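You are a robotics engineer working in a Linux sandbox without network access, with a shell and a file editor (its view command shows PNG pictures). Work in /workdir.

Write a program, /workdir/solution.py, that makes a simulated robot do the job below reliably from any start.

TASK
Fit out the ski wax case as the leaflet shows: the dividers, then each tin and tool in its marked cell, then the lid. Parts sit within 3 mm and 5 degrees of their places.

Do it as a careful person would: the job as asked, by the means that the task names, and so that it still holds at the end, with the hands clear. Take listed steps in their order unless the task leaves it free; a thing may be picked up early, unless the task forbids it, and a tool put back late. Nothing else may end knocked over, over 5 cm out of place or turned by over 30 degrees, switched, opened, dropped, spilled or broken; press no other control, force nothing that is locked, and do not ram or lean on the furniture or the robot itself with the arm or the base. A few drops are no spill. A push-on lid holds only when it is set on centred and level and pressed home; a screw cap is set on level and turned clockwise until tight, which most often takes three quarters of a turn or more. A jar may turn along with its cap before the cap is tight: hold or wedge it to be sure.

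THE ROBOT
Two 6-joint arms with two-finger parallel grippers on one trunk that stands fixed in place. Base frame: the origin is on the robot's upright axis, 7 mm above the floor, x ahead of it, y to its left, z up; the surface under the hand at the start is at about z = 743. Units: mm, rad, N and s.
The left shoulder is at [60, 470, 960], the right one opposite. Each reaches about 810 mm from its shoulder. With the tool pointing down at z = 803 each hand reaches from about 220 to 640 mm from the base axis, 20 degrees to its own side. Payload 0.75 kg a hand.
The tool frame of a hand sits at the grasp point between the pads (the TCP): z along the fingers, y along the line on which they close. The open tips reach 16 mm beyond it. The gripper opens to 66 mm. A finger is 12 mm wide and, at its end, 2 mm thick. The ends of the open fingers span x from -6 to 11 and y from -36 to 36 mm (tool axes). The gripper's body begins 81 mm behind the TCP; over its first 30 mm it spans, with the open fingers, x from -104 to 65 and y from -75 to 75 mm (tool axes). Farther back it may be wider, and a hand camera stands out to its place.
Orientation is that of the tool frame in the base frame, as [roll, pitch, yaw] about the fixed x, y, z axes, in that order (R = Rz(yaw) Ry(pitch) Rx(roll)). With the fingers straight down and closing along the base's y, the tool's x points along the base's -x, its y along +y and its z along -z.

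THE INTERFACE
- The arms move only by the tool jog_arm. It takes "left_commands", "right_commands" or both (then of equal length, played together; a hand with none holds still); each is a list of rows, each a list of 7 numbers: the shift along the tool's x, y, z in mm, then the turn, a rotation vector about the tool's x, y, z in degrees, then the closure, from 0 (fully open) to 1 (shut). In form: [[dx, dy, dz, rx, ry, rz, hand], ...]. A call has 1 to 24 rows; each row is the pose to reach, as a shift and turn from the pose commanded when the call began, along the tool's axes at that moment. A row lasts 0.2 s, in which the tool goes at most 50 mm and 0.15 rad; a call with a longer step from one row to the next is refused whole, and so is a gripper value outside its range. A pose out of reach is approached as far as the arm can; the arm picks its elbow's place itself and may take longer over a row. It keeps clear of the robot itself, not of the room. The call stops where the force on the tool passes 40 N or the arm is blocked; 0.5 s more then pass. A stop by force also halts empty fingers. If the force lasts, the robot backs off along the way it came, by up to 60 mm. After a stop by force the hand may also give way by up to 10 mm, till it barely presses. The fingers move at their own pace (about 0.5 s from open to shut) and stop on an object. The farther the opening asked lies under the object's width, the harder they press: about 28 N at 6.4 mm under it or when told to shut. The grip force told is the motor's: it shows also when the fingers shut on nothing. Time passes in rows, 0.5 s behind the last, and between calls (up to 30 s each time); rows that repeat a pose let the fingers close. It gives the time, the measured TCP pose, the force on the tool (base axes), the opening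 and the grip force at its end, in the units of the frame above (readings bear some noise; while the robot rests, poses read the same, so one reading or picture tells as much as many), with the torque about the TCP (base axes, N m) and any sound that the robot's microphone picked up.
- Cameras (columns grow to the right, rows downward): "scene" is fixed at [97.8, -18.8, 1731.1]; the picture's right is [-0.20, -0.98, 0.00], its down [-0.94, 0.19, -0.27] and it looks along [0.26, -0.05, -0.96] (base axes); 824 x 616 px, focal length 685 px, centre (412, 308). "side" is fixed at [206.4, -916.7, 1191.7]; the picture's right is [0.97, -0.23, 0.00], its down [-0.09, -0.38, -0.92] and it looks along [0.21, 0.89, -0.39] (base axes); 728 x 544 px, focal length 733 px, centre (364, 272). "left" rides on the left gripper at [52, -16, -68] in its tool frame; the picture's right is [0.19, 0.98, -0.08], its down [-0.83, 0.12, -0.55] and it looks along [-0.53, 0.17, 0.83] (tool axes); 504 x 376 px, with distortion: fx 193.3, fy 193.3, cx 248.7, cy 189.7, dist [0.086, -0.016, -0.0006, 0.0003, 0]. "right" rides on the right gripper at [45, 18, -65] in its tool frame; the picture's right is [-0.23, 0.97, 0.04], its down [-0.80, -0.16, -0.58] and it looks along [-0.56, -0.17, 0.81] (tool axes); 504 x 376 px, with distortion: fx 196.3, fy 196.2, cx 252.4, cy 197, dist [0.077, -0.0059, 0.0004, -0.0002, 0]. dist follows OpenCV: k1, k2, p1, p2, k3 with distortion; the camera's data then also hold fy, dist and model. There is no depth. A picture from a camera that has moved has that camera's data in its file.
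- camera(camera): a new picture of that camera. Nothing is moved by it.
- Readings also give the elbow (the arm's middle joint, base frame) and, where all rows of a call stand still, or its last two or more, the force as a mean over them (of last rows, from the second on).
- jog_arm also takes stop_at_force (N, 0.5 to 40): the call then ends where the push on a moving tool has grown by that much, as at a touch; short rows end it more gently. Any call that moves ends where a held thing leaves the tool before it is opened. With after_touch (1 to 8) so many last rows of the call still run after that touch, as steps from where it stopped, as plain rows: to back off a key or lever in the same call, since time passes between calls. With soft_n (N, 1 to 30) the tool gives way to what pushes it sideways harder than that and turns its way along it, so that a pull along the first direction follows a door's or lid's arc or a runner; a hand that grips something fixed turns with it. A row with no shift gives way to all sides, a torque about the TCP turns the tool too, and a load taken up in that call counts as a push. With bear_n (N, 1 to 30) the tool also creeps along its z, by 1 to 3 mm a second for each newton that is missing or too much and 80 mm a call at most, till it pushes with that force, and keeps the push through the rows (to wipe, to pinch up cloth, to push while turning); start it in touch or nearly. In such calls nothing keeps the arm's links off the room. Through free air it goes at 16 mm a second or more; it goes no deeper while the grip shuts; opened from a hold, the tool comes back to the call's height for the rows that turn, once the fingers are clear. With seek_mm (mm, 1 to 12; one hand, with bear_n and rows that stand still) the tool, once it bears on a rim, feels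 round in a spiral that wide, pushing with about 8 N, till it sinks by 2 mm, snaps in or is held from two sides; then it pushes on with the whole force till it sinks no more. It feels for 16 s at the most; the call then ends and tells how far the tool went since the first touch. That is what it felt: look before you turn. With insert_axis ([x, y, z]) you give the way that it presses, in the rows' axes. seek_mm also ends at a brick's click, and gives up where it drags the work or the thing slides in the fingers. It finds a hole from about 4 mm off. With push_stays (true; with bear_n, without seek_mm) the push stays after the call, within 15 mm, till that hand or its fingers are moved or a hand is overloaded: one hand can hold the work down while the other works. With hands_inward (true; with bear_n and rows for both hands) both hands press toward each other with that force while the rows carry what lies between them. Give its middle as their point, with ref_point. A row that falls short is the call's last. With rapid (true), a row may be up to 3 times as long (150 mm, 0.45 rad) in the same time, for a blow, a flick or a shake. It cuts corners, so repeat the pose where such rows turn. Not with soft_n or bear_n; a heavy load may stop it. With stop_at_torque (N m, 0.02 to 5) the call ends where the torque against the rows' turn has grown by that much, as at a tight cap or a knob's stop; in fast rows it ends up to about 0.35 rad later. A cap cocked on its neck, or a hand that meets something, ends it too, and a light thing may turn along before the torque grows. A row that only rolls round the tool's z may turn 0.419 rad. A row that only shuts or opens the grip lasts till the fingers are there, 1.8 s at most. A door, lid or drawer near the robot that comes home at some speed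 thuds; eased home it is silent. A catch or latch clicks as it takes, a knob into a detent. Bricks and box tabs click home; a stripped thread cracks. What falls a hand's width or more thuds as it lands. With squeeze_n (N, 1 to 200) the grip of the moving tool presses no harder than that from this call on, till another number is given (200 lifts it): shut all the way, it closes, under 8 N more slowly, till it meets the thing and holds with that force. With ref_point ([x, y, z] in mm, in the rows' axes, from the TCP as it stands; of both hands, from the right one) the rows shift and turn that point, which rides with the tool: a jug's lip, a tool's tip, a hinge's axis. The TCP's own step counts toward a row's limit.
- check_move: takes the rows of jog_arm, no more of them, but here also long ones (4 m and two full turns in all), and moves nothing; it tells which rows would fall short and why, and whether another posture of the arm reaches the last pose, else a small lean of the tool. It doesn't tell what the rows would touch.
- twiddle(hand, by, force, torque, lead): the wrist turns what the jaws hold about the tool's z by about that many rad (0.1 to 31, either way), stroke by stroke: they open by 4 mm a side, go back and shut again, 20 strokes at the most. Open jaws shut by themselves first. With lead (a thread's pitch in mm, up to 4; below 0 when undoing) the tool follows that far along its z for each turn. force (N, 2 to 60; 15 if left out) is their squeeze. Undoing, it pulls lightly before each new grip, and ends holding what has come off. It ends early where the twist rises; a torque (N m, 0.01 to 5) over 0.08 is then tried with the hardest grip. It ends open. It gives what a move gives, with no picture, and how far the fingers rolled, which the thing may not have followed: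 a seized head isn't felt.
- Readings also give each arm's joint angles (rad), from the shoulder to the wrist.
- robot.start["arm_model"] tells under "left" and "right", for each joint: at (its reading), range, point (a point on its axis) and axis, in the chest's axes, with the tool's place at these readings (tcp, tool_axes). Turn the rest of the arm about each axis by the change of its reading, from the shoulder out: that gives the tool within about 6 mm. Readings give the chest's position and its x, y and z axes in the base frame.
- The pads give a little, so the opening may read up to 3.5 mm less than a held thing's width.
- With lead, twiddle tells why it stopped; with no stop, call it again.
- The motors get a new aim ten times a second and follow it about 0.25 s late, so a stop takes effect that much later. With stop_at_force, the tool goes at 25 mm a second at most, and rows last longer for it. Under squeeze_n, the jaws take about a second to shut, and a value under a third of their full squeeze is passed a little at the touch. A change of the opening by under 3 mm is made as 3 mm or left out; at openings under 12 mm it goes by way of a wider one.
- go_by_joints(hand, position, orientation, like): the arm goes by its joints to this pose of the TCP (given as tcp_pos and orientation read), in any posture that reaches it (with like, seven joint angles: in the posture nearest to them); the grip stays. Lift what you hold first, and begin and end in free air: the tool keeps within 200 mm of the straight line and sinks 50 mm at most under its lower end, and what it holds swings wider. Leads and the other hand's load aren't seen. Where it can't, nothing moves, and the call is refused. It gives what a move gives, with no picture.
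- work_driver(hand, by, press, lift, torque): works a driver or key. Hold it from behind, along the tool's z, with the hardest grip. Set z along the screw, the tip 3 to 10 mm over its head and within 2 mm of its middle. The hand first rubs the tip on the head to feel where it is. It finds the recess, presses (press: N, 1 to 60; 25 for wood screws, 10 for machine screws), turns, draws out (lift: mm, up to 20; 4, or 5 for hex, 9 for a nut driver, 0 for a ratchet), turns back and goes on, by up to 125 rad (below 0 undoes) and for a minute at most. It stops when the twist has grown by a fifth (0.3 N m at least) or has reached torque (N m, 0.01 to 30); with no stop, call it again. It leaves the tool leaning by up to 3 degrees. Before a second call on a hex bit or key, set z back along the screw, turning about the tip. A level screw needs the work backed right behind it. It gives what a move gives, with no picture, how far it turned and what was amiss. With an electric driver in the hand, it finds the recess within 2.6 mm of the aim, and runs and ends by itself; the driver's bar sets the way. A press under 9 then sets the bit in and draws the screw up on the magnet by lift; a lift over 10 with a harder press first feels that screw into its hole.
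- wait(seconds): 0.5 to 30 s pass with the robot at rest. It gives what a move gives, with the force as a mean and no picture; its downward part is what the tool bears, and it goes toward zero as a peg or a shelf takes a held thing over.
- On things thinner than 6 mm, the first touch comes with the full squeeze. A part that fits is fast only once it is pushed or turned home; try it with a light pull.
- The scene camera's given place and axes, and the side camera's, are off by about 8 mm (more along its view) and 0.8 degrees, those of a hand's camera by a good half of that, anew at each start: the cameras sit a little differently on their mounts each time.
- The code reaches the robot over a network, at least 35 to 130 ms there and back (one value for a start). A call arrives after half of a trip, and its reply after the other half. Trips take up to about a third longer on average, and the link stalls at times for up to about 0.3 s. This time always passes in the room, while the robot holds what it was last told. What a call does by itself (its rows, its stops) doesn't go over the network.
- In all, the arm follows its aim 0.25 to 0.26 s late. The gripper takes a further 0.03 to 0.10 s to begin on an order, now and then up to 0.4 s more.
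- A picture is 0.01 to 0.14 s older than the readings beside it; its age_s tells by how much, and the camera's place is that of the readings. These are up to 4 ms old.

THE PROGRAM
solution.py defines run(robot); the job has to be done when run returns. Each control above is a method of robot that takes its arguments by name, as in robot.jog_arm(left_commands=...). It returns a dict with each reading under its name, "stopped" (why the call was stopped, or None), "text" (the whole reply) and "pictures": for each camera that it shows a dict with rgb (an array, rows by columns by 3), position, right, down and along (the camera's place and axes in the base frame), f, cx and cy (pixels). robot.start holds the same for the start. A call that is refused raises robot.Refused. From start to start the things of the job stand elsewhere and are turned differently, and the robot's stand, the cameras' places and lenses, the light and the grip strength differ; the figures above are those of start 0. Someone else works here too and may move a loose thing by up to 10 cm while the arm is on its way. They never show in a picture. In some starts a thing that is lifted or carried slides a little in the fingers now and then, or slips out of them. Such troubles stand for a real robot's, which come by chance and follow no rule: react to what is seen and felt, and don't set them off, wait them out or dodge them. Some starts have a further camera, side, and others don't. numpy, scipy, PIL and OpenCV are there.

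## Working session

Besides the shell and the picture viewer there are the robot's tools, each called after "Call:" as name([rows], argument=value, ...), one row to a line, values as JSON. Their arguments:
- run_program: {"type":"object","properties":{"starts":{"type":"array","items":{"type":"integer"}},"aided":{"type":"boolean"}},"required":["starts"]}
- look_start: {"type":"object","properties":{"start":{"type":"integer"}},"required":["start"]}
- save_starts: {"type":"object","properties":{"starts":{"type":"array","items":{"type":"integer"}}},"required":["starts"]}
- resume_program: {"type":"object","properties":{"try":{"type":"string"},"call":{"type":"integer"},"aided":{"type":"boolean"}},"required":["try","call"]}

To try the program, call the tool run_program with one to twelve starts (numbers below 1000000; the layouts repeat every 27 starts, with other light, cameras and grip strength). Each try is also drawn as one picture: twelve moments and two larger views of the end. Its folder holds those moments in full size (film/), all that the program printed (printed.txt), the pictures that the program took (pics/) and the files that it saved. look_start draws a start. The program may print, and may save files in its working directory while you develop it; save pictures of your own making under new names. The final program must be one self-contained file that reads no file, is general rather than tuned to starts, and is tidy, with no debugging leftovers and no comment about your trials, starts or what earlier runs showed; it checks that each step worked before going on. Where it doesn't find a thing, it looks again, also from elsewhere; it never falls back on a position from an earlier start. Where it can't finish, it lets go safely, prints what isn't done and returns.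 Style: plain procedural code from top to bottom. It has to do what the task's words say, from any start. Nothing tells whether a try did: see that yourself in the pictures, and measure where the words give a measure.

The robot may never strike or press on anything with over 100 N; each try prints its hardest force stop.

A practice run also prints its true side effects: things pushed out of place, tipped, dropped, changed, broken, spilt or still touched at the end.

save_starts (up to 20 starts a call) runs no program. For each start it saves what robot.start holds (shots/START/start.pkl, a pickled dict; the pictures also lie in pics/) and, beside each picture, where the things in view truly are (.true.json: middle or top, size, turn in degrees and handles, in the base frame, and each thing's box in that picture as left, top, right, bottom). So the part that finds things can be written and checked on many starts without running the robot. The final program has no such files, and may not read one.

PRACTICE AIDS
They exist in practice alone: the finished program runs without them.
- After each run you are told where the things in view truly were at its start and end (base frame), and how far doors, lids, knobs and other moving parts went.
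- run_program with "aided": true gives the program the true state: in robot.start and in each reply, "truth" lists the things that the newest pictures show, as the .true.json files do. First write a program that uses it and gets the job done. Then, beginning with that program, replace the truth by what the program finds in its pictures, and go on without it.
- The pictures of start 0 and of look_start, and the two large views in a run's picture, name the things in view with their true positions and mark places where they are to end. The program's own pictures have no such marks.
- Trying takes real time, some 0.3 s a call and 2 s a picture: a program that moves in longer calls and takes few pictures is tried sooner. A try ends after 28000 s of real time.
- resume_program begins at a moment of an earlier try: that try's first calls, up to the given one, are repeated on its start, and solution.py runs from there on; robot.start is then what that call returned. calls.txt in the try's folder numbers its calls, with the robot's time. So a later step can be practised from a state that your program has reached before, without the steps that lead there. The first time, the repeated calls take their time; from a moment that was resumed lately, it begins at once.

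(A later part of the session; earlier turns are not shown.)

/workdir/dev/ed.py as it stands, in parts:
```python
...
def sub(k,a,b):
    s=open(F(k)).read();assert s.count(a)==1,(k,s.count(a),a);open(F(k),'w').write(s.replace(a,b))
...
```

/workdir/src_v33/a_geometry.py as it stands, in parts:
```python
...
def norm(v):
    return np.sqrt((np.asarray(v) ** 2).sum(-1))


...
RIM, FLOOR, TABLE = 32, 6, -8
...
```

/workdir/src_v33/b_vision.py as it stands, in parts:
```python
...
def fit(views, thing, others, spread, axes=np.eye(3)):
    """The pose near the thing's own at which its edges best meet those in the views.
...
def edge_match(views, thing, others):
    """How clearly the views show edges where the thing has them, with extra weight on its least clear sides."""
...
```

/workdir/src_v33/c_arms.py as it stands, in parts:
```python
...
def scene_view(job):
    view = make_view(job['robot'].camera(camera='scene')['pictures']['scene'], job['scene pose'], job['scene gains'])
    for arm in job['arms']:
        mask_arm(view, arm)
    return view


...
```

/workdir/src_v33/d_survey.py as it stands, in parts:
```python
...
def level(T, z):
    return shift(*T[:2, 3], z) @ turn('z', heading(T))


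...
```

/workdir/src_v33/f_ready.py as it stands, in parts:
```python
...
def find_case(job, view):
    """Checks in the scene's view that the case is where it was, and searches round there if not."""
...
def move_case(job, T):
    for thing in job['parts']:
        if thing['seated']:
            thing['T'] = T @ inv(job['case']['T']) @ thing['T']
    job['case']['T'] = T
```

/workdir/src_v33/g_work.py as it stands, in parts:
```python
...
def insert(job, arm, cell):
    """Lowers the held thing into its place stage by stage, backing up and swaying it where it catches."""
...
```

```bash
cd /workdir && cat src/e_plan* src/f_ready*
```

```text
# ---------------------------------------------------------------- planning

PAD = shift(3.75, 0, 10)
HOVER = 75


def hand_points(opening):
    """Points over the hand's surface in the tool frame, and the room that each should keep."""
    rings = FINGER.reshape(-1, 4, 3)[:, [0, 1, 3, 2]]
    rings = np.concatenate([np.linspace(*rings[:2], 6, endpoint=False), np.linspace(*rings[1:3], 8), rings[3:]])
    finger = np.linspace(rings, np.roll(rings, 1, 1), 3, endpoint=False).reshape(-1, 3) + Y * opening / 2
    body = np.concatenate([grid(*[np.linspace(a, b, int((b - a) / 25) + 2) for a, b in span]) for span in HAND_BOXES])
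    return np.r_[finger, finger * [1, -1, 1], body], np.r_[np.zeros(2 * len(finger)), np.full(len(body), 5)]


def room(job, points, margins, things):
    """The least distance from the points to the table, the fixtures and the things, up to 30 mm."""
    least = min((points[:, 2] - margins).min() - TABLE * job['scale'], 30)
    for thing in things + [job[kind] for kind in FIXTURES]:
        local = apply(inv(thing['T']), points)
        near = (abs(local) < thing['shape']['half'] + 30).all(1)
        if near.any():
            least = min(least, (depth_outside(thing['shape'], local[near]) - margins[near]).min())
    return least


def symmetries(thing):
    return turn('z', np.arange(0, 360, dict(tin=15, long=360).get(thing['kind'], 180)) * DEG)


def seat(job, thing):
    height = thing['shape']['half'][2] + (FLOOR - RIM / 2) * job['scale']
    return (job['case']['T'] @ shift(*np.multiply(thing['cell'], job['scale']), height)
            @ turn('z', (thing['kind'] == 'short') * np.pi / 2))


def grasps(job, thing):
    """Tool poses in the thing's frame, each with the width between the pads and a cost.

    The hand may lean about the line of closing; to reach a far block, it may also stand askew to its faces."""
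    around, square = grid(range(0, 180, 15), [0]), [(0, 0)]
    askew = np.r_[grid([0, -12, 12, -22, 22], [0]), grid([0], [-12, 12, -24, 24])]
    width, *choices, turns = {'long': (5, [-13, 19, -26, 32, -58, 58], [8.5], [(0, 0), (180, 0)]),
                              'short': (5, [0, -8, 8, -36, 36, -50, 50], [8.5], square),
                              'tin': (36, [0], [15, 9, 38], square),
                              'flask': (25, [0], [10], around),
                              'lid': (26, [0], [13, 10], around),
                              }.get(thing['kind'], (36, [0, -15, 15, -27, 27], [14, 8], askew))
    x, depth, k, lean = grid(*choices, range(len(turns)), np.arange(-150, 151, 7.5)).T
    bearing, roll = np.array(turns)[k.astype(int)].T
    poses = (shift(x * job['scale'], 0, thing['shape']['half'][2] - depth) @ turn('z', bearing * DEG)
             @ turn('x', roll * DEG) @ turn('y', np.pi + lean * DEG) @ inv(PAD))
    skew, widths = (abs(bearing) + abs(roll)) * (turns is askew), np.full(len(poses), np.inf)
    for extra in range(0, 20, 3):
        points, margins = hand_points(width * job['scale'] + extra + 2)
        tried = (widths == np.inf) & (skew >= extra)
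        tried[tried] = (depth_outside(thing['shape'], apply(poses[tried], points[::2])) > margins[::2]).all(1)
        widths[tried] = width * job['scale'] + extra
    costs = (x / 40) ** 2 + np.minimum(abs(depth - depth[0]) / 8, 1) + skew / 3
    return poses[widths < OPEN], widths[widths < OPEN], costs[widths < OPEN]


def posture_cost(arm, poses):
    """How awkward it is to work at these tool poses and above them; infinite where the arm can't."""
    cost, slant = np.full(poses.shape[:-2], np.inf), np.arccos(np.clip(-poses[..., 2, 2], -1, 1))
    able = (slant < 70 * DEG) & (abs(poses[..., 2, 1]) < .6)
    able[able] = apply(poses[able], np.concatenate([grid(*span) for span in HAND_BOXES]))[..., 2].min(1) > 0
    q, high = joints_for(arm, poses[able]), joints_for(arm, shift(z=45) @ poses[able])
    spare = np.minimum(joint_room(q), joint_room(high))
    cost[able] = np.where(spare > 0, (slant[able] / .6) ** 2 + (poses[able][:, 2, 1] / .25) ** 2
                          + (np.maximum(.35 - spare, 0) / .2) ** 2 + .03 * q[:, 5] ** 2, np.inf)
    return cost


def finger_room(job, thing, T, width, gaps=(7, 4.5, 3)):
    """The best opening at this tool pose, with the cost of how tight it is there."""
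    best = (np.inf, 0)
    for gap in gaps:
        narrow = 5 / gap ** 1.5 - 5 / gaps[0] ** 1.5
        if narrow < best[0] and width + 2 * gap < OPEN:
            points, margins = hand_points(width + 2 * gap)
            spare = room(job, apply(T, points), margins, others_than(job, thing))
            if spare > .5:
                best = min(best, (narrow + max(5 / spare ** 1.5 - .15, 0), width + 2 * gap))
    return best


def plan_carry(job, thing, goals, stops=()):
    """The first carry on the cheapest way to one of the goals; the thing may be set down at the stops. Or None.

    Each setback that the thing has had stirs the costs more, so that another hand or grasp gets its turn."""
    G, widths, grasp_costs = grasps(job, thing)
    worker, rng = job['worker'], np.random.default_rng(thing['setbacks'])
    if worker['held']:
        G, widths, grasp_costs = np.r_[G, [inv(worker['hold'])]], np.r_[widths, worker['width']], np.r_[grasp_costs, 0]
    places = np.array([thing['T'], *goals, *stops])[:, None] @ symmetries(thing)
    tools = places[:, :, None] @ G
    costs = np.stack([posture_cost(arm, tools) + grasp_costs / 2 for arm in job['arms']], -1)
    costs += .4 * thing['setbacks'] * (rng.random((len(G), 2)) + rng.random(2))
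    if worker['held']:
        costs[0] = np.inf
        costs[0, 0, -1, int(worker is job['arms'][1])] = 0
    is_goal, openings = np.isin(range(len(places)), range(1, len(goals) + 1)), {}
    while True:
        reach, to_go = costs.min(1), np.where(is_goal, 0, np.inf)
        for _ in range(5 if len(stops) else 1):
            onward = (reach + to_go[:, None, None])[1:]
            total = reach + onward.min(0, initial=np.inf)
            to_go = np.where(is_goal, 0, total.min((1, 2)) + 3)
        if to_go[0] == np.inf:
            return None
        place, way = 0, []
        while not is_goal[place]:
            k, arm = np.unravel_index(total[place].argmin(), total.shape[1:])
            for place in (place, 1 + onward[:, k, arm].argmin()):
                way.append(((place, costs[place, :, k, arm].argmin(), k), arm))
        untried = {key for key, _ in way if key not in openings}
        for key in untried:
            tightness, openings[key] = finger_room(job, thing, tools[key], widths[key[2]],
                                                   (5, 3, 2) if is_goal[key[0]] else (7, 4.5, 3))
            costs[key] += tightness + (9 if is_goal[key[0]] and grasp_costs[key[2]] > 3.5 else 0)
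        if not untried:
            (start, arm), (end, _) = way[:2]
            return dict(thing=thing, arm=job['arms'][arm], grasp=G[start[2]], width=widths[start[2]],
                        start=places[start[:2]], goal=places[end[:2]], release=openings[end], cost=to_go[0] - 3)


def free_stops(job, view, thing):
    """Poses on bare felt in which the thing would rest, near the middle where both arms reach."""
    half, board, spots, stops = thing['shape']['half'], job['board'], [], []
    mark_backdrop(view, board, others_than(job, None))
    taken = ((view['novel'] > .6) | (view['free'] == 0)).astype(np.float32)
    taken = cv2.morphologyEx(taken, cv2.MORPH_OPEN, np.ones((2, 2)))
    rests = turn('y', [0] if thing['T'][2, 2] > .7 or thing['kind'] in DIVIDERS else [0, np.pi / 2])
    places = apply(board['T'], grid(np.arange(-330, 331, 15), np.arange(-135, 136, 10), [0]))
    for x, y, _ in sorted(places, key=lambda p: np.hypot(p[0] - 60, abs(p[1]) + 470)):
        if len(spots) < 16 and all(np.hypot(x - a, y - b) > 20 + 3 * len(spots) for a, b in spots):
            for rest in rests:
                size = abs(rest[:3, :3]) @ half
                turns = np.arange(0, 360 / len(symmetries(thing)) if rest[2, 2] > .9 else 360, 15) * DEG
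                poses = shift(x, y, size[2]) @ turn('z', heading(board['T']) + turns)
                footprint = grid(*[np.linspace(-h - 6, h + 6, int(h / 1.5) + 6) for h in size[:2]], [-size[2]])
                poses = poses[sample(taken, project(view, apply(poses, footprint))).max(1) < .5]
                poses = poses[(abs(apply(inv(board['T']) @ poses, footprint)) < board['shape']['half'])[..., :2].all((1, 2))]
                stops += list(poses @ rest)
                if len(poses) and (x, y) not in spots:
                    spots.append((x, y))
    return stops


def travel(job, arm, T):
    """Takes the hand, and what it holds, to a pose in free air by way of a height that clears everything."""
    points, margins = hand_points(arm['width'])
    points, margins = points[::3], margins[::3]
    if arm['held']:
        load = apply(arm['hold'], arm['held']['shape']['edges'][::3, :3])
        points, margins = np.r_[points, load], np.r_[margins, np.zeros(len(load))]
    start, goal, things = tool_pose(arm), np.clip(joints_for(arm, T), LOWER, UPPER), others_than(job, arm['held'])
    count = int(max(norm(T[:3, 3] - start[:3, 3]) / 30, abs(goal - arm['q']).max() / .11)) + 2
    direct = tool_pose(arm, np.linspace(arm['q'], goal, count + 1))
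    needed = min([16] + [room(job, apply(P, points), margins, things) - 2 for P in (start, T)])
    for height in (0, 50, 80, 110, 140, 170):
        poses = shift(z=np.maximum(height - apply(direct, points)[..., 2].min(1), 0)) @ direct
        if all(room(job, apply(P, points), margins, things) >= needed for P in poses):
            break
    poses = np.concatenate([line(start, poses[0], 25), poses[1:], line(poses[-1], direct[-1], 25)])
    return follow(job, arm, joints_for(arm, poses))


def park(job, arm):
    """Takes the arm aside, out of the scene camera's view and the other arm's way."""
    if not arm['parked']:
        travel(job, arm, tool_pose(arm, parked_joints(arm)))
        arm['parked'] = go_by_joints(job, arm, parked_joints(arm))


def aim_camera(job, arm, target, slants, dislike, other_postures):
    """Brings the hand's camera to where it sees the target, from a direction that it doesn't dislike much."""
    poses = looking_poses(arm, target, (190, 230, 280, 340, 410), np.multiply(slants, DEG), 20 * DEG)
    q, eyes = joints_for(arm, poses), (poses @ camera_mount(arm))[:, :3, 3] - target
    points, margins = hand_points(OPEN)
    costs = norm(eyes) / 100 + 2 * abs(poses[:, 2, 1]) + .05 * q[:, 5] ** 2 + dislike(unit(eyes))
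    able = (joint_room(q) > .08) & (apply(poses, points[::5])[..., 2].min(1) > 95) & (costs < 10)
    for k in sorted(np.flatnonzero(able), key=lambda k: costs[k]):
        gaps = (arms_apart(arm, mine, other_arm(job, arm), theirs)
                for mine in np.linspace(q[k], arm['q'], 8) for theirs in other_postures)
        if all(gap > 20 for gap in gaps) and room(job, apply(poses[k], points), margins, others_than(job, None)) > 20:
            note('  aim_camera', arm['name'], eyes[k], costs[k])  #DBG
            arm['opening'] = OPEN
            return travel(job, arm, poses[k])
    return False


def park_both(job):
    for arm in sorted(job['arms'], key=lambda arm: arm is job['worker']):
        park(job, arm)


def stand_by(job, arm, goal):
    """Brings the other hand's camera to where it sees the held thing go to its goal."""
    kind = arm['held']['kind']
    target = np.r_[(goal[:2, 3] + job['case']['T'][:2, 3]) / 2, 40]
    working = joints_for(arm, shift(z=np.array([0, HOVER])) @ goal @ inv(arm['hold']))

    def dislike(eyes):
        along = (eyes @ goal[:3, 0]) ** 2
        return 3 * along * (kind in DIVIDERS) + 6 * abs(along - (eyes @ goal[:3, 1]) ** 2) * (kind == 'lid')

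    return aim_camera(job, other_arm(job, arm), target, (58, 68) if kind == 'lid' else (45, 58), dislike, working)


def glance(job, target, slants, side=Z):
    """A view of the target from about that side, by whichever hand gets there; as a list that may be empty."""
    for arm in sorted(job['arms'], key=lambda arm: norm(arm['base'][:3, 3] - target - 150 * side)):
        other = other_arm(job, arm)
        park(job, other)
        if aim_camera(job, arm, target, slants, lambda eyes: 10 * (1 - eyes @ side), [other['q']]):
            return [hand_view(job, arm)]
    return []


def parked_joints(arm):
    return backward(turn('z', .2 * arm['side']) @ shift(260, 0, 120) @ turn('y', np.pi))


# ---------------------------------------------------------------- getting ready

def calibration_postures(job, arm):
    """Ten postures, as unlike each other as may be, from which the hand's camera sees the case."""
    poses = looking_poses(arm, job['case']['T'][:3, 3], (200, 270), np.array([0, 18, 36]) * DEG, 12 * DEG)
    q = joints_for(arm, poses)
    q = q[(joint_room(q) > .12) & (abs(q[:, [3, 5]]) < [1.1, 2.6]).all(1) & (poses[:, 2, 3] > 135) & (poses[:, 2, 2] < -.72)
          & (apply(inv(job['case']['T']), poses[:, :3, 3])[:, 1] < 50)]
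    weighted, chosen = q * [2, 2, 1.5, 1.5, 1.5, .7], [0]
    for _ in range(10):
        chosen.append(norm(weighted[:, None] - weighted[chosen]).min(1).argmax())
    return sorted(q[chosen[1:]], key=lambda posture: posture[5])


def calibrate(job):
    """Finds the case, and by it the true poses of both arms and all cameras, and the kit's size. False if that fails."""
    case, picture = job['case'], job['robot'].camera(camera='scene')['pictures']['scene']
    lowering = shift(z=SHOULDER_HEIGHT - job['arms'][0]['shoulder'][2, 3])
    view = make_view(picture, lowering @ camera_pose(picture))
    value, case['T'] = find_labels(view, shift(420, 0, RIM / 2 * job['scale']), 330, np.arange(0, 360, 5) * DEG, job['scale'])
    if value < .45:
        return False
    shots = []
    for arm in job['arms']:
        arm.update(base=lowering @ arm['shoulder'], sightings=[], errors=0 * ARM_SPREAD, gains=np.ones(3))
        for q in calibration_postures(job, arm):
            step = untwist(inv(forward(arm['q'])) @ forward(q))
            count = int(max(norm(step[:3]) / 38, norm(step[3:]) / .12, abs(q - arm['q']).max() / .12)) + 3
            poses = tool_pose(arm, np.linspace(arm['q'], q, count)[1:])
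            poses[:, 2, 3] = np.maximum(poses[:, 2, 3], 135)
            follow(job, arm, joints_for(arm, poses))
            shots.append((arm, job['robot'].camera(camera=arm['name'])['pictures'][arm['name']], arm['q']))
            sight_case(job, arm, arm['q'], shots[-1][1])
            if arm['sightings']:
                solve_arms(job, [arm])
        rise(job, arm, 160)
        arm['parked'] = go_by_joints(job, arm, parked_joints(arm))
        if len(arm['sightings']) < 6:
            return False
    factor, misses = solve_arms(job, job['arms'])
    growth = shift(z=RIM / 2 * job['scale'] * (factor - 1))
    case['T'] = growth @ case['T']
    for arm in job['arms']:
        arm['base'] = growth @ arm['base']
    set_scale(job, job['scale'] * factor)
    shoulders = [apply(arm['base'], arm['errors'][:3]) for arm in job['arms']]
    job['trunk']['T'] = shift(*np.mean(shoulders, 0) - [60, 0, 320])
    register_scene(job, view)
    job['scene gains'] = white_balance(job, [view])
    for arm in job['arms']:
        arm['gains'] = white_balance(job, [placed_hand_view(*shot) for shot in shots if shot[0] is arm])
    note('calibrated', job['scale'], len(misses), np.percentile(misses, [50, 80, 100]), edge_match([view], job['board'], []))  #DBG
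    return np.percentile(misses, 80) < 6


def look_over(job):
    """With both arms aside, brings the case and all parts up to date. Gives the scene's view."""
    park_both(job)
    still_held(job['worker'])
    view = scene_view(job)
    find_case(job, view)
    for thing in job['parts']:
        if thing['seated'] and thing['kind'] not in DIVIDERS:
            colour, share = colour_match([view], thing, others_than(job, thing))
            thing['seated'] = share < .3 or max(colour, edge_match([view], thing, others_than(job, thing))) > .35
            if not thing['seated']: note('UNSEATED', thing['name'])  #DBG
    survey(job, [view] + job.pop('close look', []))
    snap(job, 'survey', [view], [round(t['match'], 2) for t in job['parts'] if not t['seated']])  #DBG
    return view


def look_closer(job, view, thing):
    """Looks with the hands' cameras for a thing that is in doubt: where it seems to be, then all over the table."""
    spots, views = list(apply(job['board']['T'], grid([-230, 0, 230], [130, -70], [20]))), [view]
    for target in spots if thing['T'] is None else [thing['T'][:3, 3]] + spots:
        if thing['match'] < sure_match(thing):
            views = glance(job, target, (0, 15, 30, 45)) + views
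            survey(job, views)
            snap(job, 'closer', views[:1], thing['name'], thing['match'])  #DBG


def find_case(job, view):
    """Checks in the scene's view that the case is where it was, and searches round there if not."""
    case, others = filled_case(job)

    def trial(T, spread):
        guess = dict(case, T=fit([view], dict(case, T=T), others, [spread, spread, 0, 0, 0, spread / 150]))
        return edge_match([view], guess, others) * colour_match([view], guess, others)[0], guess['T']

    if job['parts'][-1]['T'] is not None and over_case(job, job['parts'][-1]['T']):
        return
    value, T = trial(case['T'], 3)
    note('find_case', value, untwist(inv(case['T']) @ T))  #DBG
    if value < .42:
        starts = [nudged(case['T'], [x, y, 0, 0, 0, angle]) for x, y, angle in
                  grid(range(-100, 101, 25), range(-100, 101, 25), np.arange(-.5, .51, .25)) if np.hypot(x, y) < 115]
        found, elsewhere = trial(max((trial(start, 12) for start in starts), key=lambda entry: entry[0])[1], 3)
        note('SEARCHED', found, untwist(inv(case['T']) @ elsewhere))  #DBG
        T = elsewhere if found > value + .08 else T
    if norm(apply(T - case['T'], case['shape']['corners'])).max() > 3:
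        move_case(job, T)


def filled_case(job):
    """The case as one body with all that is seated in it, and the other things."""
    case, shape = job['case'], dict(job['case']['shape'], rounding=.5)
    for thing in job['parts']:
        if thing['seated']:
            T, own = inv(case['T']) @ thing['T'], thing['shape']
            R, t = T[:3, :3].T, T[:3, 3]
            shape['first'] = shape['first'] + [k + len(shape['normals']) for k in own['first']]
            added = dict(normals=own['normals'] @ R, offsets=own['offsets'] + own['normals'] @ R @ t,
                         edges=own['edges'] @ block_diag(R, R, R, R, 1, 1) + np.pad(t, (0, 11)),
                         faces=own['faces'] @ block_diag(R, R) + np.pad(t, (0, 3)),
                         colours=[colour or thing['colour'] for colour in own['colours']])
            shape.update({key: np.concatenate([shape[key], added[key]]) for key in added})
    return dict(case, shape=shape), [thing for thing in others_than(job, case) if not thing['seated']]


def move_case(job, T):
    for thing in job['parts']:
        if thing['seated']:
            thing['T'] = T @ inv(job['case']['T']) @ thing['T']
    job['case']['T'] = T
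```

```bash
cd /workdir && wc src/*; head -c 29000 src/g_work*
```

```text
  193  1311  9281 src/a_geometry.py
  297  2223 16466 src/b_vision.py
  238  1481 11350 src/c_arms.py
  182  1262 10106 src/d_survey.py
  225  1619 12465 src/e_plan.py
  126   769  6713 src/f_ready.py
  428  2822 21690 src/g_work.py
 1689 11487 88071 total
# ---------------------------------------------------------------- picking and placing

def refine(job, views, thing):
    """Refines a loose part's pose, and which way round it is, from close views. False if the last doesn't show it."""
    others, kind, upright = others_than(job, thing), thing['kind'], abs(thing['T'][2, 2]) > .7
    lean = .12 if kind == 'flask' or thing['lifted'] or not upright else .006
    spin = 0 if kind == 'tin' and upright else .6 / thing['shape']['half'].max()

    def trial(T, spreads):
        guess = dict(thing, T=T)
        for spread in spreads:
            guess['T'] = fit(views, guess, others, [spread, spread, 1.5 + 15 * lean, lean, lean, spin * spread])
        return edge_match(views, guess, others) + .3 * colour_match(views, guess, others)[0], guess

    angles = (0, np.pi) if kind == 'long' or not upright and kind not in ('tin', 'cork') else (0,)
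    trials = [trial(thing['T'] @ turn('xyz'[abs(thing['T'][2, :3]).argmax()], angle), (4, 1.5)) for angle in angles]
    if thing['lifted'] and kind not in CLOSE_FITS and max(value for value, _ in trials) < .75:
        for x, y in grid(*[np.linspace(-1, 1, 5)] * 2):
            value, guess = trial(nudged(thing['T'], [0, 0, 0, x, y, 0]), (8, 4, 1.5))
            trials.append((value - .15, guess))
    best = max(trials, key=lambda entry: entry[0])[1]
    best['T'] = fit(views[-1:], best, others, [1.2, 1.2, .8, .003, .003, spin])
    edges, (colour, share) = edge_match(views[-1:], best, others), colour_match(views[-1:], best, others)
    note('  refine', thing['name'], len(trials), edges, colour, share, best['T'][:3, 3] - thing['T'][:3, 3], lowest(best))  #DBG
    found = edges > (.3 if kind in DIVIDERS else .42) and colour > .5 and share > .1
    if found:
        thing['T'] = best['T']
    return found


def tell_ends(job, thing):
    """Looks at both ends of a tin that has tumbled, and takes the one with the stronger print for its top."""
    views = [view for end in (1, -1) for view in glance(job, thing['T'][:3, 3], (45, 58), end * thing['T'][:3, 2])]
    if views:
        refine(job, views, thing)
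    contrasts = {1: [], -1: []}
    for end, view in itertools.product(contrasts, views):
        spots = grid(*[np.linspace(-8, 8, 13)] * 2, [end * (thing['shape']['half'][2] + .3)])
        points = apply(thing['T'], spots)
        seen = in_sight(view, points, others_than(job, thing))
        if seen.mean() > .8 and end * thing['T'][:3, 2] @ unit(view['T'][:3, 3] - points[0]) > .25:
            rgb = sample(cv2.GaussianBlur(view['rgb'], (0, 0), .6), project(view, points[seen]))
            shading = spots[seen] @ np.linalg.lstsq(spots[seen], rgb, rcond=None)[0]
            contrasts[end].append((rgb - shading).std(0).max())
    if max(contrasts[-1], default=5) > max(contrasts[1], default=5):
        thing['T'] = thing['T'] @ turn('x', np.pi)
    snap(job, 'ends ' + thing['name'], views, contrasts[1], contrasts[-1])  #DBG


def approach(job, plan):
    """Brings the open fingers round the thing, looking at it on the way. False if it isn't there or can't be reached."""
    arm, thing, views = plan['arm'], plan['thing'], []
    park(job, other_arm(job, arm))
    job['worker'], thing['T'], arm['opening'] = arm, plan['start'], OPEN
    T = thing['T'] @ plan['grasp']
    for height, back in ((HOVER + 15, 35), (HOVER - 20, 0)):
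        travel(job, arm, shift(*back * unit(T[:2, 0]), height) @ T)
        views.append(hand_view(job, arm))
    found = refine(job, views, thing)
    for other in others_than(job, thing)[:-1]:
        if not other['seated'] and depth_outside(other['shape'], apply(inv(other['T']), T[:3, 3])) < 50:
            refine(job, views, other)
    snap(job, 'pick ' + thing['name'], views, found)  #DBG
    if not found:
        job['close look'] = views[-1:]
    elif norm((thing['T'] - seat(job, thing))[:3, 3]) < 4:
        check_seat(job, views, thing)
    T = thing['T'] @ plan['grasp']
    too_low = np.clip(ground_under(job, thing['T']) - lowest(thing), 0, 5)
    tightness, opening = finger_room(job, thing, shift(z=too_low) @ T, plan['width'])
    in_reach = tightness < np.inf and joint_room(joints_for(arm, T)) > -.05 and T[:3, 1] @ tool_pose(arm)[:3, 1] > .8
    if not found or not in_reach or thing['seated']:
        return False
    over = apply(thing['T'], thing['shape']['corners'])[:, 2].max() - apply(T, FINGER)[:, 2].min()
    arm['opening'] = opening
    move(job, arm, shift(z=over + 10 + abs(T[2, 1]) * opening / 2) @ T, 6, within=2)
    views.append(hand_view(job, arm))
    found = refine(job, views, thing)
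    snap(job, 'last look', views[-1:], found)  #DBG
    T = thing['T'] @ plan['grasp']
    return found and move(job, arm, T, 4, within=1.5) and norm(tool_pose(arm)[:3, 3] - T[:3, 3]) < 4


def pick(job, plan):
    """Grips the thing and lifts it. False if the hand comes up empty."""
    arm, thing = plan['arm'], plan['thing']
    if approach(job, plan):
        opening = arm['opening']
        set_fingers(job, arm, 0)
        slid = untwist(inv(tool_pose(arm)) @ thing['T'] @ plan['grasp'])
        note('  gripped', arm['width'], plan['width'], slid)  #DBG
        if min(plan['width'], 33) - 4 < arm['width'] < plan['width'] + 3:
            arm.update(held=thing, hold=twist(slid * [1, 0, 1, 0, 1, 0]) @ inv(plan['grasp']), misses=0)
            arm['origin'], thing['lifted'] = tool_pose(arm), True
            work_loose(job, arm)
        else:
            set_fingers(job, arm, opening)
    rise(job, arm, HOVER + (plan['start'] @ plan['grasp'])[2, 3])
    return still_held(arm)


def rise(job, arm, z):
    T = tool_pose(arm)
    move(job, arm, shift(z=max(z - T[2, 3], 0)) @ T, 15)


def work_loose(job, arm):
    """Lifts the held thing a little; a divider that sticks in its stands is twisted to and fro."""
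    T = tool_pose(arm)
    move(job, arm, shift(z=14) @ T, 5)
    for angle in (.04, .07, .1):
        if tool_pose(arm)[2, 3] < T[2, 3] + 10 and still_held(arm) and arm['held']['kind'] in DIVIDERS:
            note('  stuck', tool_pose(arm)[2, 3] - T[2, 3], arm['force'])  #DBG
            poses = [nudged(T, [0, 0, 16, 0, 0, angle * np.sin(k * np.pi / 3)]) for k in range(1, 13)]
            follow(job, arm, joints_for(arm, np.array(poses)))


def still_held(arm):
    if arm['held'] and arm['width'] < (2.5 if arm['held']['kind'] in DIVIDERS else 8):
        note('LOST', arm['held']['name'], arm['held']['T'][:3, 3])  #DBG
        arm['held'] = None
    return arm['held'] is not None


def track_held(job, arm, views):
    """Measures how the thing lies between the pads, where it may have slid, swung, or been squeezed square."""
    thing, pad = arm['held'], tool_pose(arm) @ PAD
    others, spin = others_than(job, thing), .02 if thing['kind'] in ('flask', 'lid') else .004
    skew = np.cross(arm['hold'][:3, 1], Y) * np.sign(arm['hold'][1, 1]) * (thing['kind'] in ('cork', 'brush'))
    slack = norm(skew) / 2 * (norm(skew) > .05) + .06 * (thing['kind'] == 'lid')
    sunk = over_case(job, thing['T']) and lowest(thing) < RIM * job['scale'] - 4
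    caution = .007 if sunk and thing['kind'] not in DIVIDERS else .0035

    def trial(turning, slide, swing):
        guess = dict(thing, T=pad @ twist([0, 0, 0, *turning]) @ inv(pad) @ thing['T'])
        spreads = [slide, .35 + 8 * slack, slide, .003 + slack / 3, swing, spin + slack / 3]
        guess['T'] = fit(views, guess, others, spreads, pad[:3, :3])
        return edge_match(views, guess, others) - caution * (slide ** 2 + (30 * swing) ** 2), guess['T']

    shares = (0, .5, 1) if norm(skew) > .05 else (0,)
    trials = [trial(share * skew, *spreads) for share in shares for spreads in ((.5, .01), (.4, .07), (3.5, .08))]
    if max(value for value, _ in trials) < .55 and not sunk:
        trials += [trial(swing * Y + skew, 6, .14) for swing in (-.6, -.3, 0, .3, .6)]
    value, T = max(trials, key=lambda entry: entry[0])
    note('  held', [t[0] for t in trials], untwist(inv(pad) @ T @ inv(thing['T']) @ pad) * [1, 1, 1, 57, 57, 57], arm['width'])  #DBG
    thing['T'], arm['hold'] = T, inv(tool_pose(arm)) @ T


def watch(job, arm, thing):
    """Views from both hands, by which the case's pose is brought up to date. None if they don't show it near there."""
    (case, others), is_lid = filled_case(job), thing['kind'] == 'lid'
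    views = [hand_view(job, one) for one in (arm, other_arm(job, arm)) if not one['parked']]
    if is_lid and (lowest(thing) < RIM * job['scale'] - 4 or len(views) < 2):
        return views
    for spread, view in itertools.product((2, 9), views[is_lid:]):
        T = fit([view], case, others, [spread, spread, 0, 0, 0, spread / 160])
        value, moved = edge_match([view], dict(case, T=T), others), norm((T - case['T'])[:3, 3]) > 2.5
        note('  track_case', view is views[0], value, untwist(inv(case['T']) @ T) * [1, 1, 1, 57, 57, 57])  #DBG
        if value > .4 + .1 * moved + .1 * (view is views[0]):
            if view is views[is_lid] or moved:
                move_case(job, T)
                case['T'] = T
            break
    else:
        snap(job, 'no case', views)  #DBG
        return None
    for view in views[1:]:
        T = fit([view], case, others, [1, 1, 1, .004, .004, .004])
        note('  side', edge_match([view], dict(case, T=T), others), untwist(inv(case['T']) @ T) * [1, 1, 1, 57, 57, 57])  #DBG
        view['T'] = case['T'] @ inv(T) @ view['T']
    return views


def height_over(thing, goal):
    """How far the thing's highest-standing corner is above its place."""
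    return apply(thing['T'] - goal, thing['shape']['corners'])[:, 2].max()


def sink(job, arm, goal, height, sway=0.0, step=2.5):
    """Takes the held thing steadily to a height over the goal, swaying it so that it finds its way."""
    if still_held(arm):
        start = arm['held']['T'][2, 3] - goal[2, 3]
        k = np.arange(24 if sway else min(int(abs(start - height) / step) + 2, 24))
        path = shift(sway * np.sin(.82 * k), sway * np.sin(.55 * k), np.linspace(start, height, len(k) + 1)[1:]) @ goal
        follow(job, arm, joints_for(arm, path @ inv(arm['hold'])))
    return still_held(arm)


def line_up(job, arm, goal, height, within):
    """Comes down to a height over the goal, by the joints and each time the same way, until the held thing arrives true."""
    thing = arm['held']
    aim, above = joints_for(arm, shift(z=np.array([height, height + 10])) @ goal @ inv(arm['hold']))
    above += RUN_UP * (height > 10)
    sag, play = friction(aim)
    drag = play * np.sign(aim - above)
    commands = np.array([above + sag - drag, aim + sag + drag])
    for _ in range(6):
        if joint_room(commands).min() < -.02 or not all(go_by_joints(job, arm, command) for command in commands):
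            note('NOJOINTS', commands[0], commands[1])  #DBG
            sink(job, arm, goal, height + 10)
            sink(job, arm, goal, height, step=1)
        miss = untwist(inv(goal) @ thing['T'])
        note('   line_up', miss * [1, 1, 1, 57, 57, 57], (aim - arm['q']) * 1000)  #DBG
        worst = max(abs(miss[0]), abs(miss[1]) + abs(miss[5]) * thing['shape']['half'][0], abs(miss[2] - height) / 4)
        if worst < within or not still_held(arm):
            break
        commands[1] += np.clip(.4 * (aim - arm['q']), -.003, .003)


def measure(job, arm):
    """Looks how the case stands and how the held thing lies in the hand. False if either is lost."""
    thing = arm['held']
    views = still_held(arm) and watch(job, arm, thing)
    if views and (thing['kind'] in CLOSE_FITS or lowest(thing) > 2 * FLOOR):
        track_held(job, arm, views)
    if views: snap(job, 'insert ' + arm['held']['name'], views)  #DBG
    return bool(views)


def insert(job, arm, cell):
    """Lowers the held thing into its place stage by stage, backing up and swaying it where it catches."""
    thing, depth = arm['held'], (RIM - FLOOR) * job['scale']
    close_fit, aim, catches, hold = thing['kind'] in CLOSE_FITS, HOVER, 0, arm['hold']
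    down = 1.5 if close_fit else 4
    for _ in range(22):
        if not measure(job, arm):
            break
        goal = job['case']['T'] @ cell
        height = height_over(thing, goal)
        note('  stage', aim, catches, height, untwist(inv(goal) @ thing['T']) * [1, 1, 1, 57, 57, 57], arm['force'])  #DBG
        if aim < 0 and height < (7 if aim < -14 else down):
            return True
        if aim > depth:
            hold = arm['hold']
        elif height > max(aim + 4, down):
            catches += 1
            sink(job, arm, goal, height + 5)
        elif aim > 0 and height < depth - 5:
            catches = 0
        swung = norm(untwist(inv(hold) @ arm['hold'])[3:]) > .4
        if catches > 5 or swung or not still_held(arm) or joint_room(joints_for(arm, goal @ inv(arm['hold']))) < -.05:
            note('GIVEUP', catches, swung, joints_for(arm, goal @ inv(arm['hold'])))  #DBG
            break
        if aim == HOVER:
            aim = depth + 11
        elif height > depth - 5:
            aim = min(height, depth) - 7
            if height_over(thing, goal) > depth and (close_fit or catches):
                line_up(job, arm, goal, depth + 2, .45)
                dip(job, arm, 4)
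        elif close_fit and height > 11:
            aim = height - 9
        else:
            aim = (-3 if close_fit else -.5) - min(7 * catches, 14) * (aim < 0)
        sink(job, arm, goal, aim, catches / 2.5, .6 if close_fit else 1.5)
    return False


def centre_in_cell(job, arm, cell):
    """Unless the held thing stands in the middle of its cell, lifts it a little and brings it there."""
    goal = job['case']['T'] @ cell
    off = (arm['held']['T'] - goal)[:3, 3]
    note('  centre', off)  #DBG
    if arm['held']['kind'] not in CLOSE_FITS and norm(off[:2]) > .8:
        line_up(job, arm, goal, max(off[2], 0) + .7, .5)


def let_go(job, arm, opening):
    """Takes the push off the arm, opens the fingers and lifts them clear."""
    arm['held'], (sag, play) = None, friction(arm['q'])
    if (abs(arm['command'] - arm['q'] - sag) > play + .004).any():
        send(job, arm, [arm['q'] + sag])
    set_fingers(job, arm, max(opening, arm['width'] + 5))
    T = tool_pose(arm)
    move(job, arm, shift(z=25) @ T, 5)
    move(job, arm, shift(z=HOVER) @ T, 20)
    set_fingers(job, arm, OPEN)


def check_seat(job, views, thing):
    """Marks the thing as seated if the views show it down in its place, and near enough to the middle of it."""
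    others = others_than(job, thing)
    place = min(seat(job, thing) @ symmetries(thing), key=lambda T: norm(untwist(inv(T) @ thing['T'])[3:]))
    play = dict(long=.5, short=.5, lid=3).get(thing['kind'], 1.2)
    home = dict(thing, T=fit(views, dict(thing, T=place), others, [play, play, .4, .004, .004, play / 80]))
    loose = dict(thing, T=fit(views, thing, others, [3, 3, 4, .06, .06, .03]))
    values = [edge_match(views, guess, others) for guess in (home, loose)]
    off = untwist(inv(place) @ loose['T'])
    down = values[0] > values[1] - .1 or norm(off[:3]) < 2.8 and norm(off[3:5]) < 4 * DEG
    centred = norm((home['T'] - place)[:2, 3]) < 2.4 + .15 * thing['setbacks'] or thing['kind'] in CLOSE_FITS
    thing['seated'] = colour_match(views, home, others)[0] > .6 and values[0] > .4 and down and centred
    thing['T'] = (home if thing['seated'] else loose)['T']
    snap(job, 'placed ' + thing['name'], views, thing['seated'], values, off * [1, 1, 1, 57, 57, 57], norm((home['T'] - place)[:2, 3]), colour_match(views, home, others)[0])  #DBG


def put_in(job, plan):
    """Takes the held thing to its seat and lets it go there; if it won't go in, lifts it clear again."""
    arm, thing, cell = plan['arm'], plan['thing'], inv(job['case']['T']) @ plan['goal']
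    over = shift(z=HOVER - 20 * (thing['kind'] in DIVIDERS)) @ plan['goal'] @ inv(arm['hold'])
    travel(job, arm, over)
    if not still_held(arm):
        return
    stand_by(job, arm, plan['goal'])
    if insert(job, arm, cell):
        centre_in_cell(job, arm, cell)
        let_go(job, arm, plan['release'])
        views = watch(job, arm, thing)
        if views:
            check_seat(job, views, thing)
    elif still_held(arm):
        arm['misses'] += 1
        sink(job, arm, level(thing['T'], thing['T'][2, 3]), 25)
        rise(job, arm, over[2, 3])


def put_down(job, plan):
    """Sets the held thing down on a free spot, unless that is out of reach as the thing now lies in the hand."""
    arm = plan['arm']
    for _ in range(2):
        travel(job, arm, shift(z=HOVER) @ plan['goal'] @ inv(arm['hold']))
        if not still_held(arm):
            return
        track_held(job, arm, [hand_view(job, arm)])
        snap(job, 'down ' + plan['thing']['name'], [hand_view(job, arm)])  #DBG
        T = plan['goal'] @ inv(arm['hold'])
        if joint_room(joints_for(arm, T)) < -.1 or finger_room(job, plan['thing'], T, arm['width'], [1])[0] == np.inf:
            return
    sink(job, arm, plan['goal'], 8, step=10)
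    sink(job, arm, plan['goal'], -3)
    let_go(job, arm, plan['release'])
    job['close look'] = [hand_view(job, arm)]
    refine(job, job['close look'], plan['thing'])


def put_back(job, arm):
    """Lets the held thing go where the hand took it."""
    travel(job, arm, shift(z=HOVER) @ arm['origin'])
    move(job, arm, arm['origin'], 2)
    let_go(job, arm, 0)


# ---------------------------------------------------------------- the job

def choose_carry(job, view, things):
    """The next carry: straight to a seat if that is easy, else by way of a free spot, else of what is in the way."""
    plans, arm = [], job['worker']
    if arm['held'] and arm['misses'] > 1:
        return plan_carry(job, arm['held'], free_stops(job, view, arm['held']))
    for thing in things:
        plans.append(plan_carry(job, thing, [seat(job, thing)]))
        if plans[-1] and plans[-1]['cost'] < 6:
            return plans[-1]
    plans += [plan_carry(job, thing, [seat(job, thing)], free_stops(job, view, thing)) for thing in things]
    if any(plans):
        return min(filter(None, plans), key=lambda plan: plan['cost'])
    if arm['held']:
        return plan_carry(job, arm['held'], free_stops(job, view, arm['held']))
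    pairs = [(thing, other) for thing in things for other in others_than(job, thing)[:-1] if not other['seated']]
    for thing, other in sorted(pairs, key=lambda pair: norm((pair[0]['T'] - pair[1]['T'])[:3, 3])):
        if norm((thing['T'] - other['T'])[:3, 3]) < 170:
            stops = [T for T in free_stops(job, view, other) if norm((thing['T'] - T)[:3, 3]) > 170]
            plan = plan_carry(job, other, stops)
            if plan:
                return plan
    return None


def fit_out(job):
    """Carries one thing after another until all are seated, or the next one can't be."""
    while not all(thing['seated'] for thing in job['parts']):
        view, held = look_over(job), job['worker']['held']
        step = min(thing['step'] for thing in job['parts'] if not thing['seated'])
        due = [held] if held else [thing for thing in job['parts'] if thing['step'] == step and not thing['seated']]
        due = sorted((thing for thing in due if thing['setbacks'] < 12), key=lambda thing: thing['setbacks'] // 3)
        if not due:
            return
        if not held:
            look_closer(job, view, max(due, key=lambda thing: thing['match']))
            for thing in due:
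                if thing['kind'] == 'tin' and thing['T'] is not None:
                    if thing['T'][2, 2] < .7 or thing['lifted'] and not over_case(job, thing['T']):
                        tell_ends(job, thing)
        plan = choose_carry(job, view, [thing for thing in due if thing['T'] is not None])
        note('PLAN', plan and [plan['thing']['name'], plan['arm']['name'], plan['cost'], 2 - over_case(job, plan['goal']), plan['release'], np.arccos(-plan['grasp'][2, 2]) / DEG, np.arcsin(plan['grasp'][2, 1]) / DEG, (plan['grasp'] @ PAD)[:3, 3]])  #DBG
        if plan and (held or pick(job, plan)):
            (put_in if over_case(job, plan['goal']) else put_down)(job, plan)
        elif held:
            put_back(job, job['worker'])
        for thing in due:
            if not plan or plan['thing'] is thing or plan['thing']['step'] != step:
                thing['setbacks'] += 1 if plan else 4


def finish(job):
    """Sets down what is still in a hand, and takes both hands clear."""
    arm = job['worker']
    plan = still_held(arm) and plan_carry(job, arm['held'], free_stops(job, scene_view(job), arm['held']))
    if plan:
        put_down(job, plan)
    if still_held(arm):
        put_back(job, arm)
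    park_both(job)


def new_job(robot):
    start = robot.start
    arms = [make_arm(start, 'left', 1), make_arm(start, 'right', -1)]
    parts = [dict(zip(('step', 'name', 'kind', 'colour', 'cell'), part),
                  T=None, match=0, seated=False, lifted=False, setbacks=0) for part in PARTS]
    job = dict(robot=robot, arms=arms, worker=arms[0], parts=parts, **{kind: dict(kind=kind) for kind in FIXTURES},
               case=dict(name='case', kind='case', colour='walnut', seated=False))
    set_scale(job, .96)
    take_readings(job, start)
    return job


def run(robot):
    job = new_job(robot)
    for arm in job['arms']:
        arm['command'] = arm['q']
        arm['parked'] = go_by_joints(job, arm, parked_joints(arm))
    if any(calibrate(job) for _ in range(3)):
        fit_out(job)
        finish(job)
    else:
        print('The case was not found.')
    missing = [thing['name'] for thing in job['parts'] if not thing['seated']]
    print('Not in place: ' + ', '.join(missing) + '.' if missing else 'The case is fitted out and closed.')
```

```bash
cd /workdir && cat dev/ed.py && cat build.py && cat dev/sm.py | head -60
```

```text
import glob
def F(k): return glob.glob(f'/workdir/src/{k}_*.py')[0]
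def sub(k,a,b):
    s=open(F(k)).read();assert s.count(a)==1,(k,s.count(a),a);open(F(k),'w').write(s.replace(a,b))
def put(code,after=None):
    """replace (or insert after function `after`) top-level functions"""
    import re
    for fn in re.split(r'\n\n\n(?=def )',code.strip('\n')):
        name=fn[4:fn.index('(')]
        for key,ins in ((name,0),(after,1)):
            hit=[f for f in glob.glob('/workdir/src/*.py') if f'\ndef {key}(' in open(f).read()]
            if hit: break
        s=open(hit[0]).read();a=s.index(f'\ndef {key}(')+1;m=re.search(r'\n\n\n(?=\S)|\n*\Z',s[a:]);b=a+m.start()
        open(hit[0],'w').write(s[:b]+'\n\n\n'+fn+s[b:] if ins else s[:a]+fn+s[b:]);after=name
def drop(*names):
    import re
    for key in names:
        f=[f for f in glob.glob('/workdir/src/*.py') if f'\ndef {key}(' in open(f).read()][0]
        s=open(f).read();a=s.index(f'\ndef {key}(')+1;m=re.search(r'\n\n\n(?=\S)|\n*\Z',s[a:]);open(f,'w').write(s[:a]+s[a+m.end():])
import glob,sys
s=''.join(open(f).read() for f in sorted(glob.glob('/workdir/src/[a-y]_*.py')))
if 'final' in sys.argv: s=''.join(l for l in s.splitlines(True) if '#DBG' not in l)
else: s+=open('/workdir/dev/hooks.py').read()
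open('/workdir/solution.py','w').write(s);compile(s,'s','exec');print(s.count('\n'),'lines')
import symtable,builtins,re
body=s.split('# ---- development hooks')[0]
top=symtable.symtable(body,'s','exec');G={x.get_name() for x in top.get_symbols() if x.is_assigned() or x.is_imported()}
def walk(t):
    for x in t.get_symbols():
        n=x.get_name()
        if x.is_global() and n not in G and not hasattr(builtins,n) and (n not in('note','snap') or 'final' in sys.argv): print('UNDEFINED',t.get_name(),n)
        if x.is_local() and n in G and re.search(r'\ndef %s\('%n,body): print('SHADOW',t.get_name(),n)
    for c in t.get_children(): walk(c)
for c in top.get_children(): walk(c)
for n in G:
    if len(re.findall(r'\b%s\b'%n,''.join(l for l in body.splitlines(True) if '#DBG' not in l)))<2 and n!='run': print('UNUSED',n)
# sm.py RUN : one line per start: part(arm,cost,carries) with retries etc.
import sys,glob,re
for d in sorted(glob.glob(f'/workdir/runs/{sys.argv[1]}_start*'),key=lambda d:int(d.split('start')[1])):
    o=[]
    for l in open(d+'/log.txt'):
        w=l.split()
        if l.startswith('calibrated'): o.append('cal%s/%s'%(w[2],w[-1]))
        elif l.startswith('PLAN'):
            m=re.match(r'PLAN \((\w+).*?(left|right) (\S+) (\d+)',l)
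            o.append(' NOPLAN' if not m else ' %s%s%s'%(m[1][:3],'*'*(int(m[4])-1),'(%.0f)'%float(m[3]) if float(m[3])>9 else ''))
        elif l[0]=='#':
            if 0: pass
            elif w[3] in('pick','last') and w[-1]=='False': o.append('?'+w[0])
            elif w[3]=='placed' and 'False' in l: o.append('!UNSEATED'+w[0])
            elif w[3]=='no': o.append('!NOCASE'+w[0])
            elif w[3]=='survey' and re.search(r'[( ]0[ )]',l): o.append(' MISSING'+w[0])
        elif w and w[0] in('LOST','STOPPED','SOUND','REFUSED','Traceback','stuck') or l[:2].isupper() and w[0] not in('END','TEXT'): o.append('<'+w[0]+'>')
        elif w and w[0]=='stage' and 0<float(w[2])<3.1 and w[3][0]!='[': o.append('~')
        elif w and w[0]=='held':
            v=[float(x) for x in re.search(r'\[(.*?)\]',l)[1].split()]
            if max(map(abs,v[:3]))>3 or max(map(abs,v[3:]))>4: o.append('{%.0f,%.0f,%.0f°}'%(v[0],v[2],max(v[3:],key=abs)))
        elif l.startswith('END'): o.append(' | %ds %dmin'%(float(w[2]),float(w[3])/60))
    print(d.split('start')[1]+':',''.join(o))
```

```bash
cd /workdir && python - <<'E'
import sys;sys.path.insert(0,'dev')
from ed import *
sub('g',"""        T = fit([view], case, others, [spread, spread, 0, 0, 0, spread / 160])
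        value, moved = edge_match([view], dict(case, T=T), others), norm((T - case['T'])[:3, 3]) > 2.5
""","""        T = fit([view], case, others, [spread, spread, view is views[0], 0, 0, spread / 160])
        value, moved = edge_match([view], dict(case, T=T), others), norm((T - case['T'])[:2, 3]) > 2.5
""")
sub('f',"""    view = scene_view(job)
    find_case(job, view)
""","""    view = scene_view(job)
    move_case(job, level(job['case']['T'], RIM / 2 * job['scale']))
    find_case(job, view)
""")
sub('e',"""(25, [0], [10], around)""","""(25, [0], [7.5], around)""")
sub('e',"""(26, [0], [13, 10], around)""","""(26, [0], [11, 9], around)""")
E
python build.py; python dev/sm.py 021; cat dev/lg.py dev/show.py
```

```text
1720 lines
4: cal19/0.82 lon lon lon sho{0,-0,-5°}~~~ sho~~~{0,-0,-5°}{0,-0,-5°}<GIVEUP> sho{-0,0,-5°}~ whi gre blu pur red yel cor bru fla lid | 1163s 21min
15: cal19/0.64 lon lon lon sho sho!UNSEATED#40 sho!UNSEATED#43<stuck>{1,2,-4°} whi gre blu pur red yel bru cor*(10) cor fla lid~~ | 1165s 20min
16: cal20/0.54 lon lon lon sho~ sho<stuck>{1,1,-11°} whi gre blu{-0,-0,4°} pur red yel cor bru*(10) bru fla lid~~ | 1092s 19min
22: cal20/0.71 lon lon~~ lon~ sho sho~~~ whi!UNSEATED#54 whi gre{0,-4,1°}{-1,5,1°} blu{-1,4,1°} pur red yel{-1,-3,3°}{-1,4,2°}{-0,16,-1°} cor{-2,16,-25°}<GIVEUP> cor* cor{-1,3,5°} bru fla lid | 1153s 21min
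27: cal19/0.56 lon<stuck>{0,2,-10°} lon sho~~ sho* sho whi gre blu pur red yel cor bru fla lid~ | 1032s 18min
28: cal20/0.77 lon lon lon sho<stuck>{0,-1,18°} sho sho{4,-3,-1°} whi gre blu pur yel red* red?#89 red{2,-4,-1°} cor bru fla lid | 1130s 19min
29: cal20/0.73 lon lon~ lon sho~~~ sho~~~ whi gre?#55 gre blu pur red yel cor bru{-3,3,4°} fla lid~ | 1034s 18min
30: cal20/0.95 lon lon lon~~ sho sho* sho{-1,4,0°} whi gre blu pur yel red*(9) red cor bru fla lid~~~ | 1142s 20min
32: cal20/0.57 lon lon lon{-0,1,4°}~~ sho sho~~~ whi gre blu red yel pur*(12) pur cor bru fla lid | 1211s 20min
35: cal20/0.92 lon lon~~ sho{1,-0,-6°}~~~ sho* sho whi gre blu red red yel* yel pur*(11) pur cor bru fla fla fla<STOPPED> fla fla lid~~~<GIVEUP> lid~{4,-1,2°}~~ | 1559s 27min
41: cal16/0.67 lon lon lon sho{0,-0,6°}~{0,0,-6°}~~ sho~~~{0,1,-5°}<GIVEUP> sho~~~<GIVEUP> sho* sho whi gre blu pur red yel cor bru fla lid | 1242s 23min
44: cal20/0.78 lon lon~ lon sho~~~~ sho~~~<GIVEUP> sho{1,0,-4°}~ whi gre blu pur red yel cor bru*(20){2,2,8°} bru fla{2,-0,-7°} lid~~ | 1260s 23min
# lg.py 014_5 22 29 [pattern-to-drop] : compact log between snaps
import sys,re
on=False;drop=sys.argv[4] if len(sys.argv)>4 else 'side|move |aim_cam|find_case'
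o=''
for l in open('/workdir/runs/%s/log.txt'%sys.argv[1].replace('_','_start')):
    if l[0]=='#':
        n=int(l.split()[0][1:])
        if n>int(sys.argv[3]): break
        on=n>=int(sys.argv[2])
    if on and not re.search(drop,l):
        l=l.strip().replace('-0.0 ','0 ').replace('0.0 ','0 ').replace(' 0 0 0 ',' ').replace('track_case','tc').replace('True','T').replace('False','F').replace('line_up','lu').replace(' divider','')
        l=re.sub(r'(?<![\d])0\.','.',l);l=re.sub(r' c\d+ t\d+','',l)
        o+=l+('\n' if l.startswith(('stage','PLAN')) or l[0]=='#' and 'insert' not in l else ' ')
print(o)
# show.py run:n,n,n ... [-raw] [-s scale] : overlay sheet -> v/a.png
from lib import *
ims=[];A=sys.argv[1:];sc=float(A[A.index('-s')+1]) if '-s' in A else 1
for a in A:
    if ':' not in a: continue
    run,ns=a.split(':')
    for n in ns.split(','):
        job,tag,V=loadsnap(run.replace('_','_start'),int(n))
        for v in V:
            im=draw(v,[] if '-raw' in A else others_than(job,None),sc,(job['board']['T'][:3,3],int(504*sc),int(376*sc)) if v['dist'] is None else None)
            ims.append(cv2.putText(np.ascontiguousarray(im),f'{run}:{n} {tag}',(5,im.shape[0]-8),0,.5,(255,255,0),1))
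sheet(ims,'a',min(len(ims),int(3.1/sc)))
```

```bash
cd /workdir && grep -n "^#" runs/021_start22/log.txt | grep -E "white|yellow|cork" | cut -c1-150
```

```text
279:#48 c313 t491 pick white tin True
291:#50 c323 t506 insert white tin
296:#51 c326 t512 insert white tin
301:#52 c329 t515 insert white tin
306:#53 c332 t519 insert white tin
313:#54 c338 t524 placed white tin False (0.47 0.47) [-2.0 -0.4 1.2 1.1 -3.3 -0.2] 2.40 0.99
318:#56 c347 t542 pick white tin True
319:#57 c347 t542 placed white tin True (0.63 0.67) [1.7 0.9 0.8 -0.7 -2.6 0.2] 1.76 0.98
495:#91 c513 t784 pick yellow tin True
508:#93 c526 t809 insert yellow tin
513:#94 c529 t815 insert yellow tin
518:#95 c532 t818 insert yellow tin
523:#96 c535 t822 insert yellow tin
532:#97 c545 t831 placed yellow tin True (0.96 0.95) [-1.2 -1.6 0.3 0.8 -1.4 -0.2] 2.35 0.98
538:#99 c556 t856 pick cork True
550:#101 c568 t881 insert cork
558:#103 c579 t906 down cork
560:#104 c582 t908 down cork
569:#106 c597 t929 pick cork True
581:#108 c607 t946 insert cork
586:#109 c610 t952 insert cork
592:#110 c613 t955 insert cork
597:#111 c616 t958 insert cork
605:#112 c625 t966 placed cork True (0.94 0.94) [-1.8 -0.1 -0.1 -0.9 -0.2 0.3] 1.78 0.97
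```

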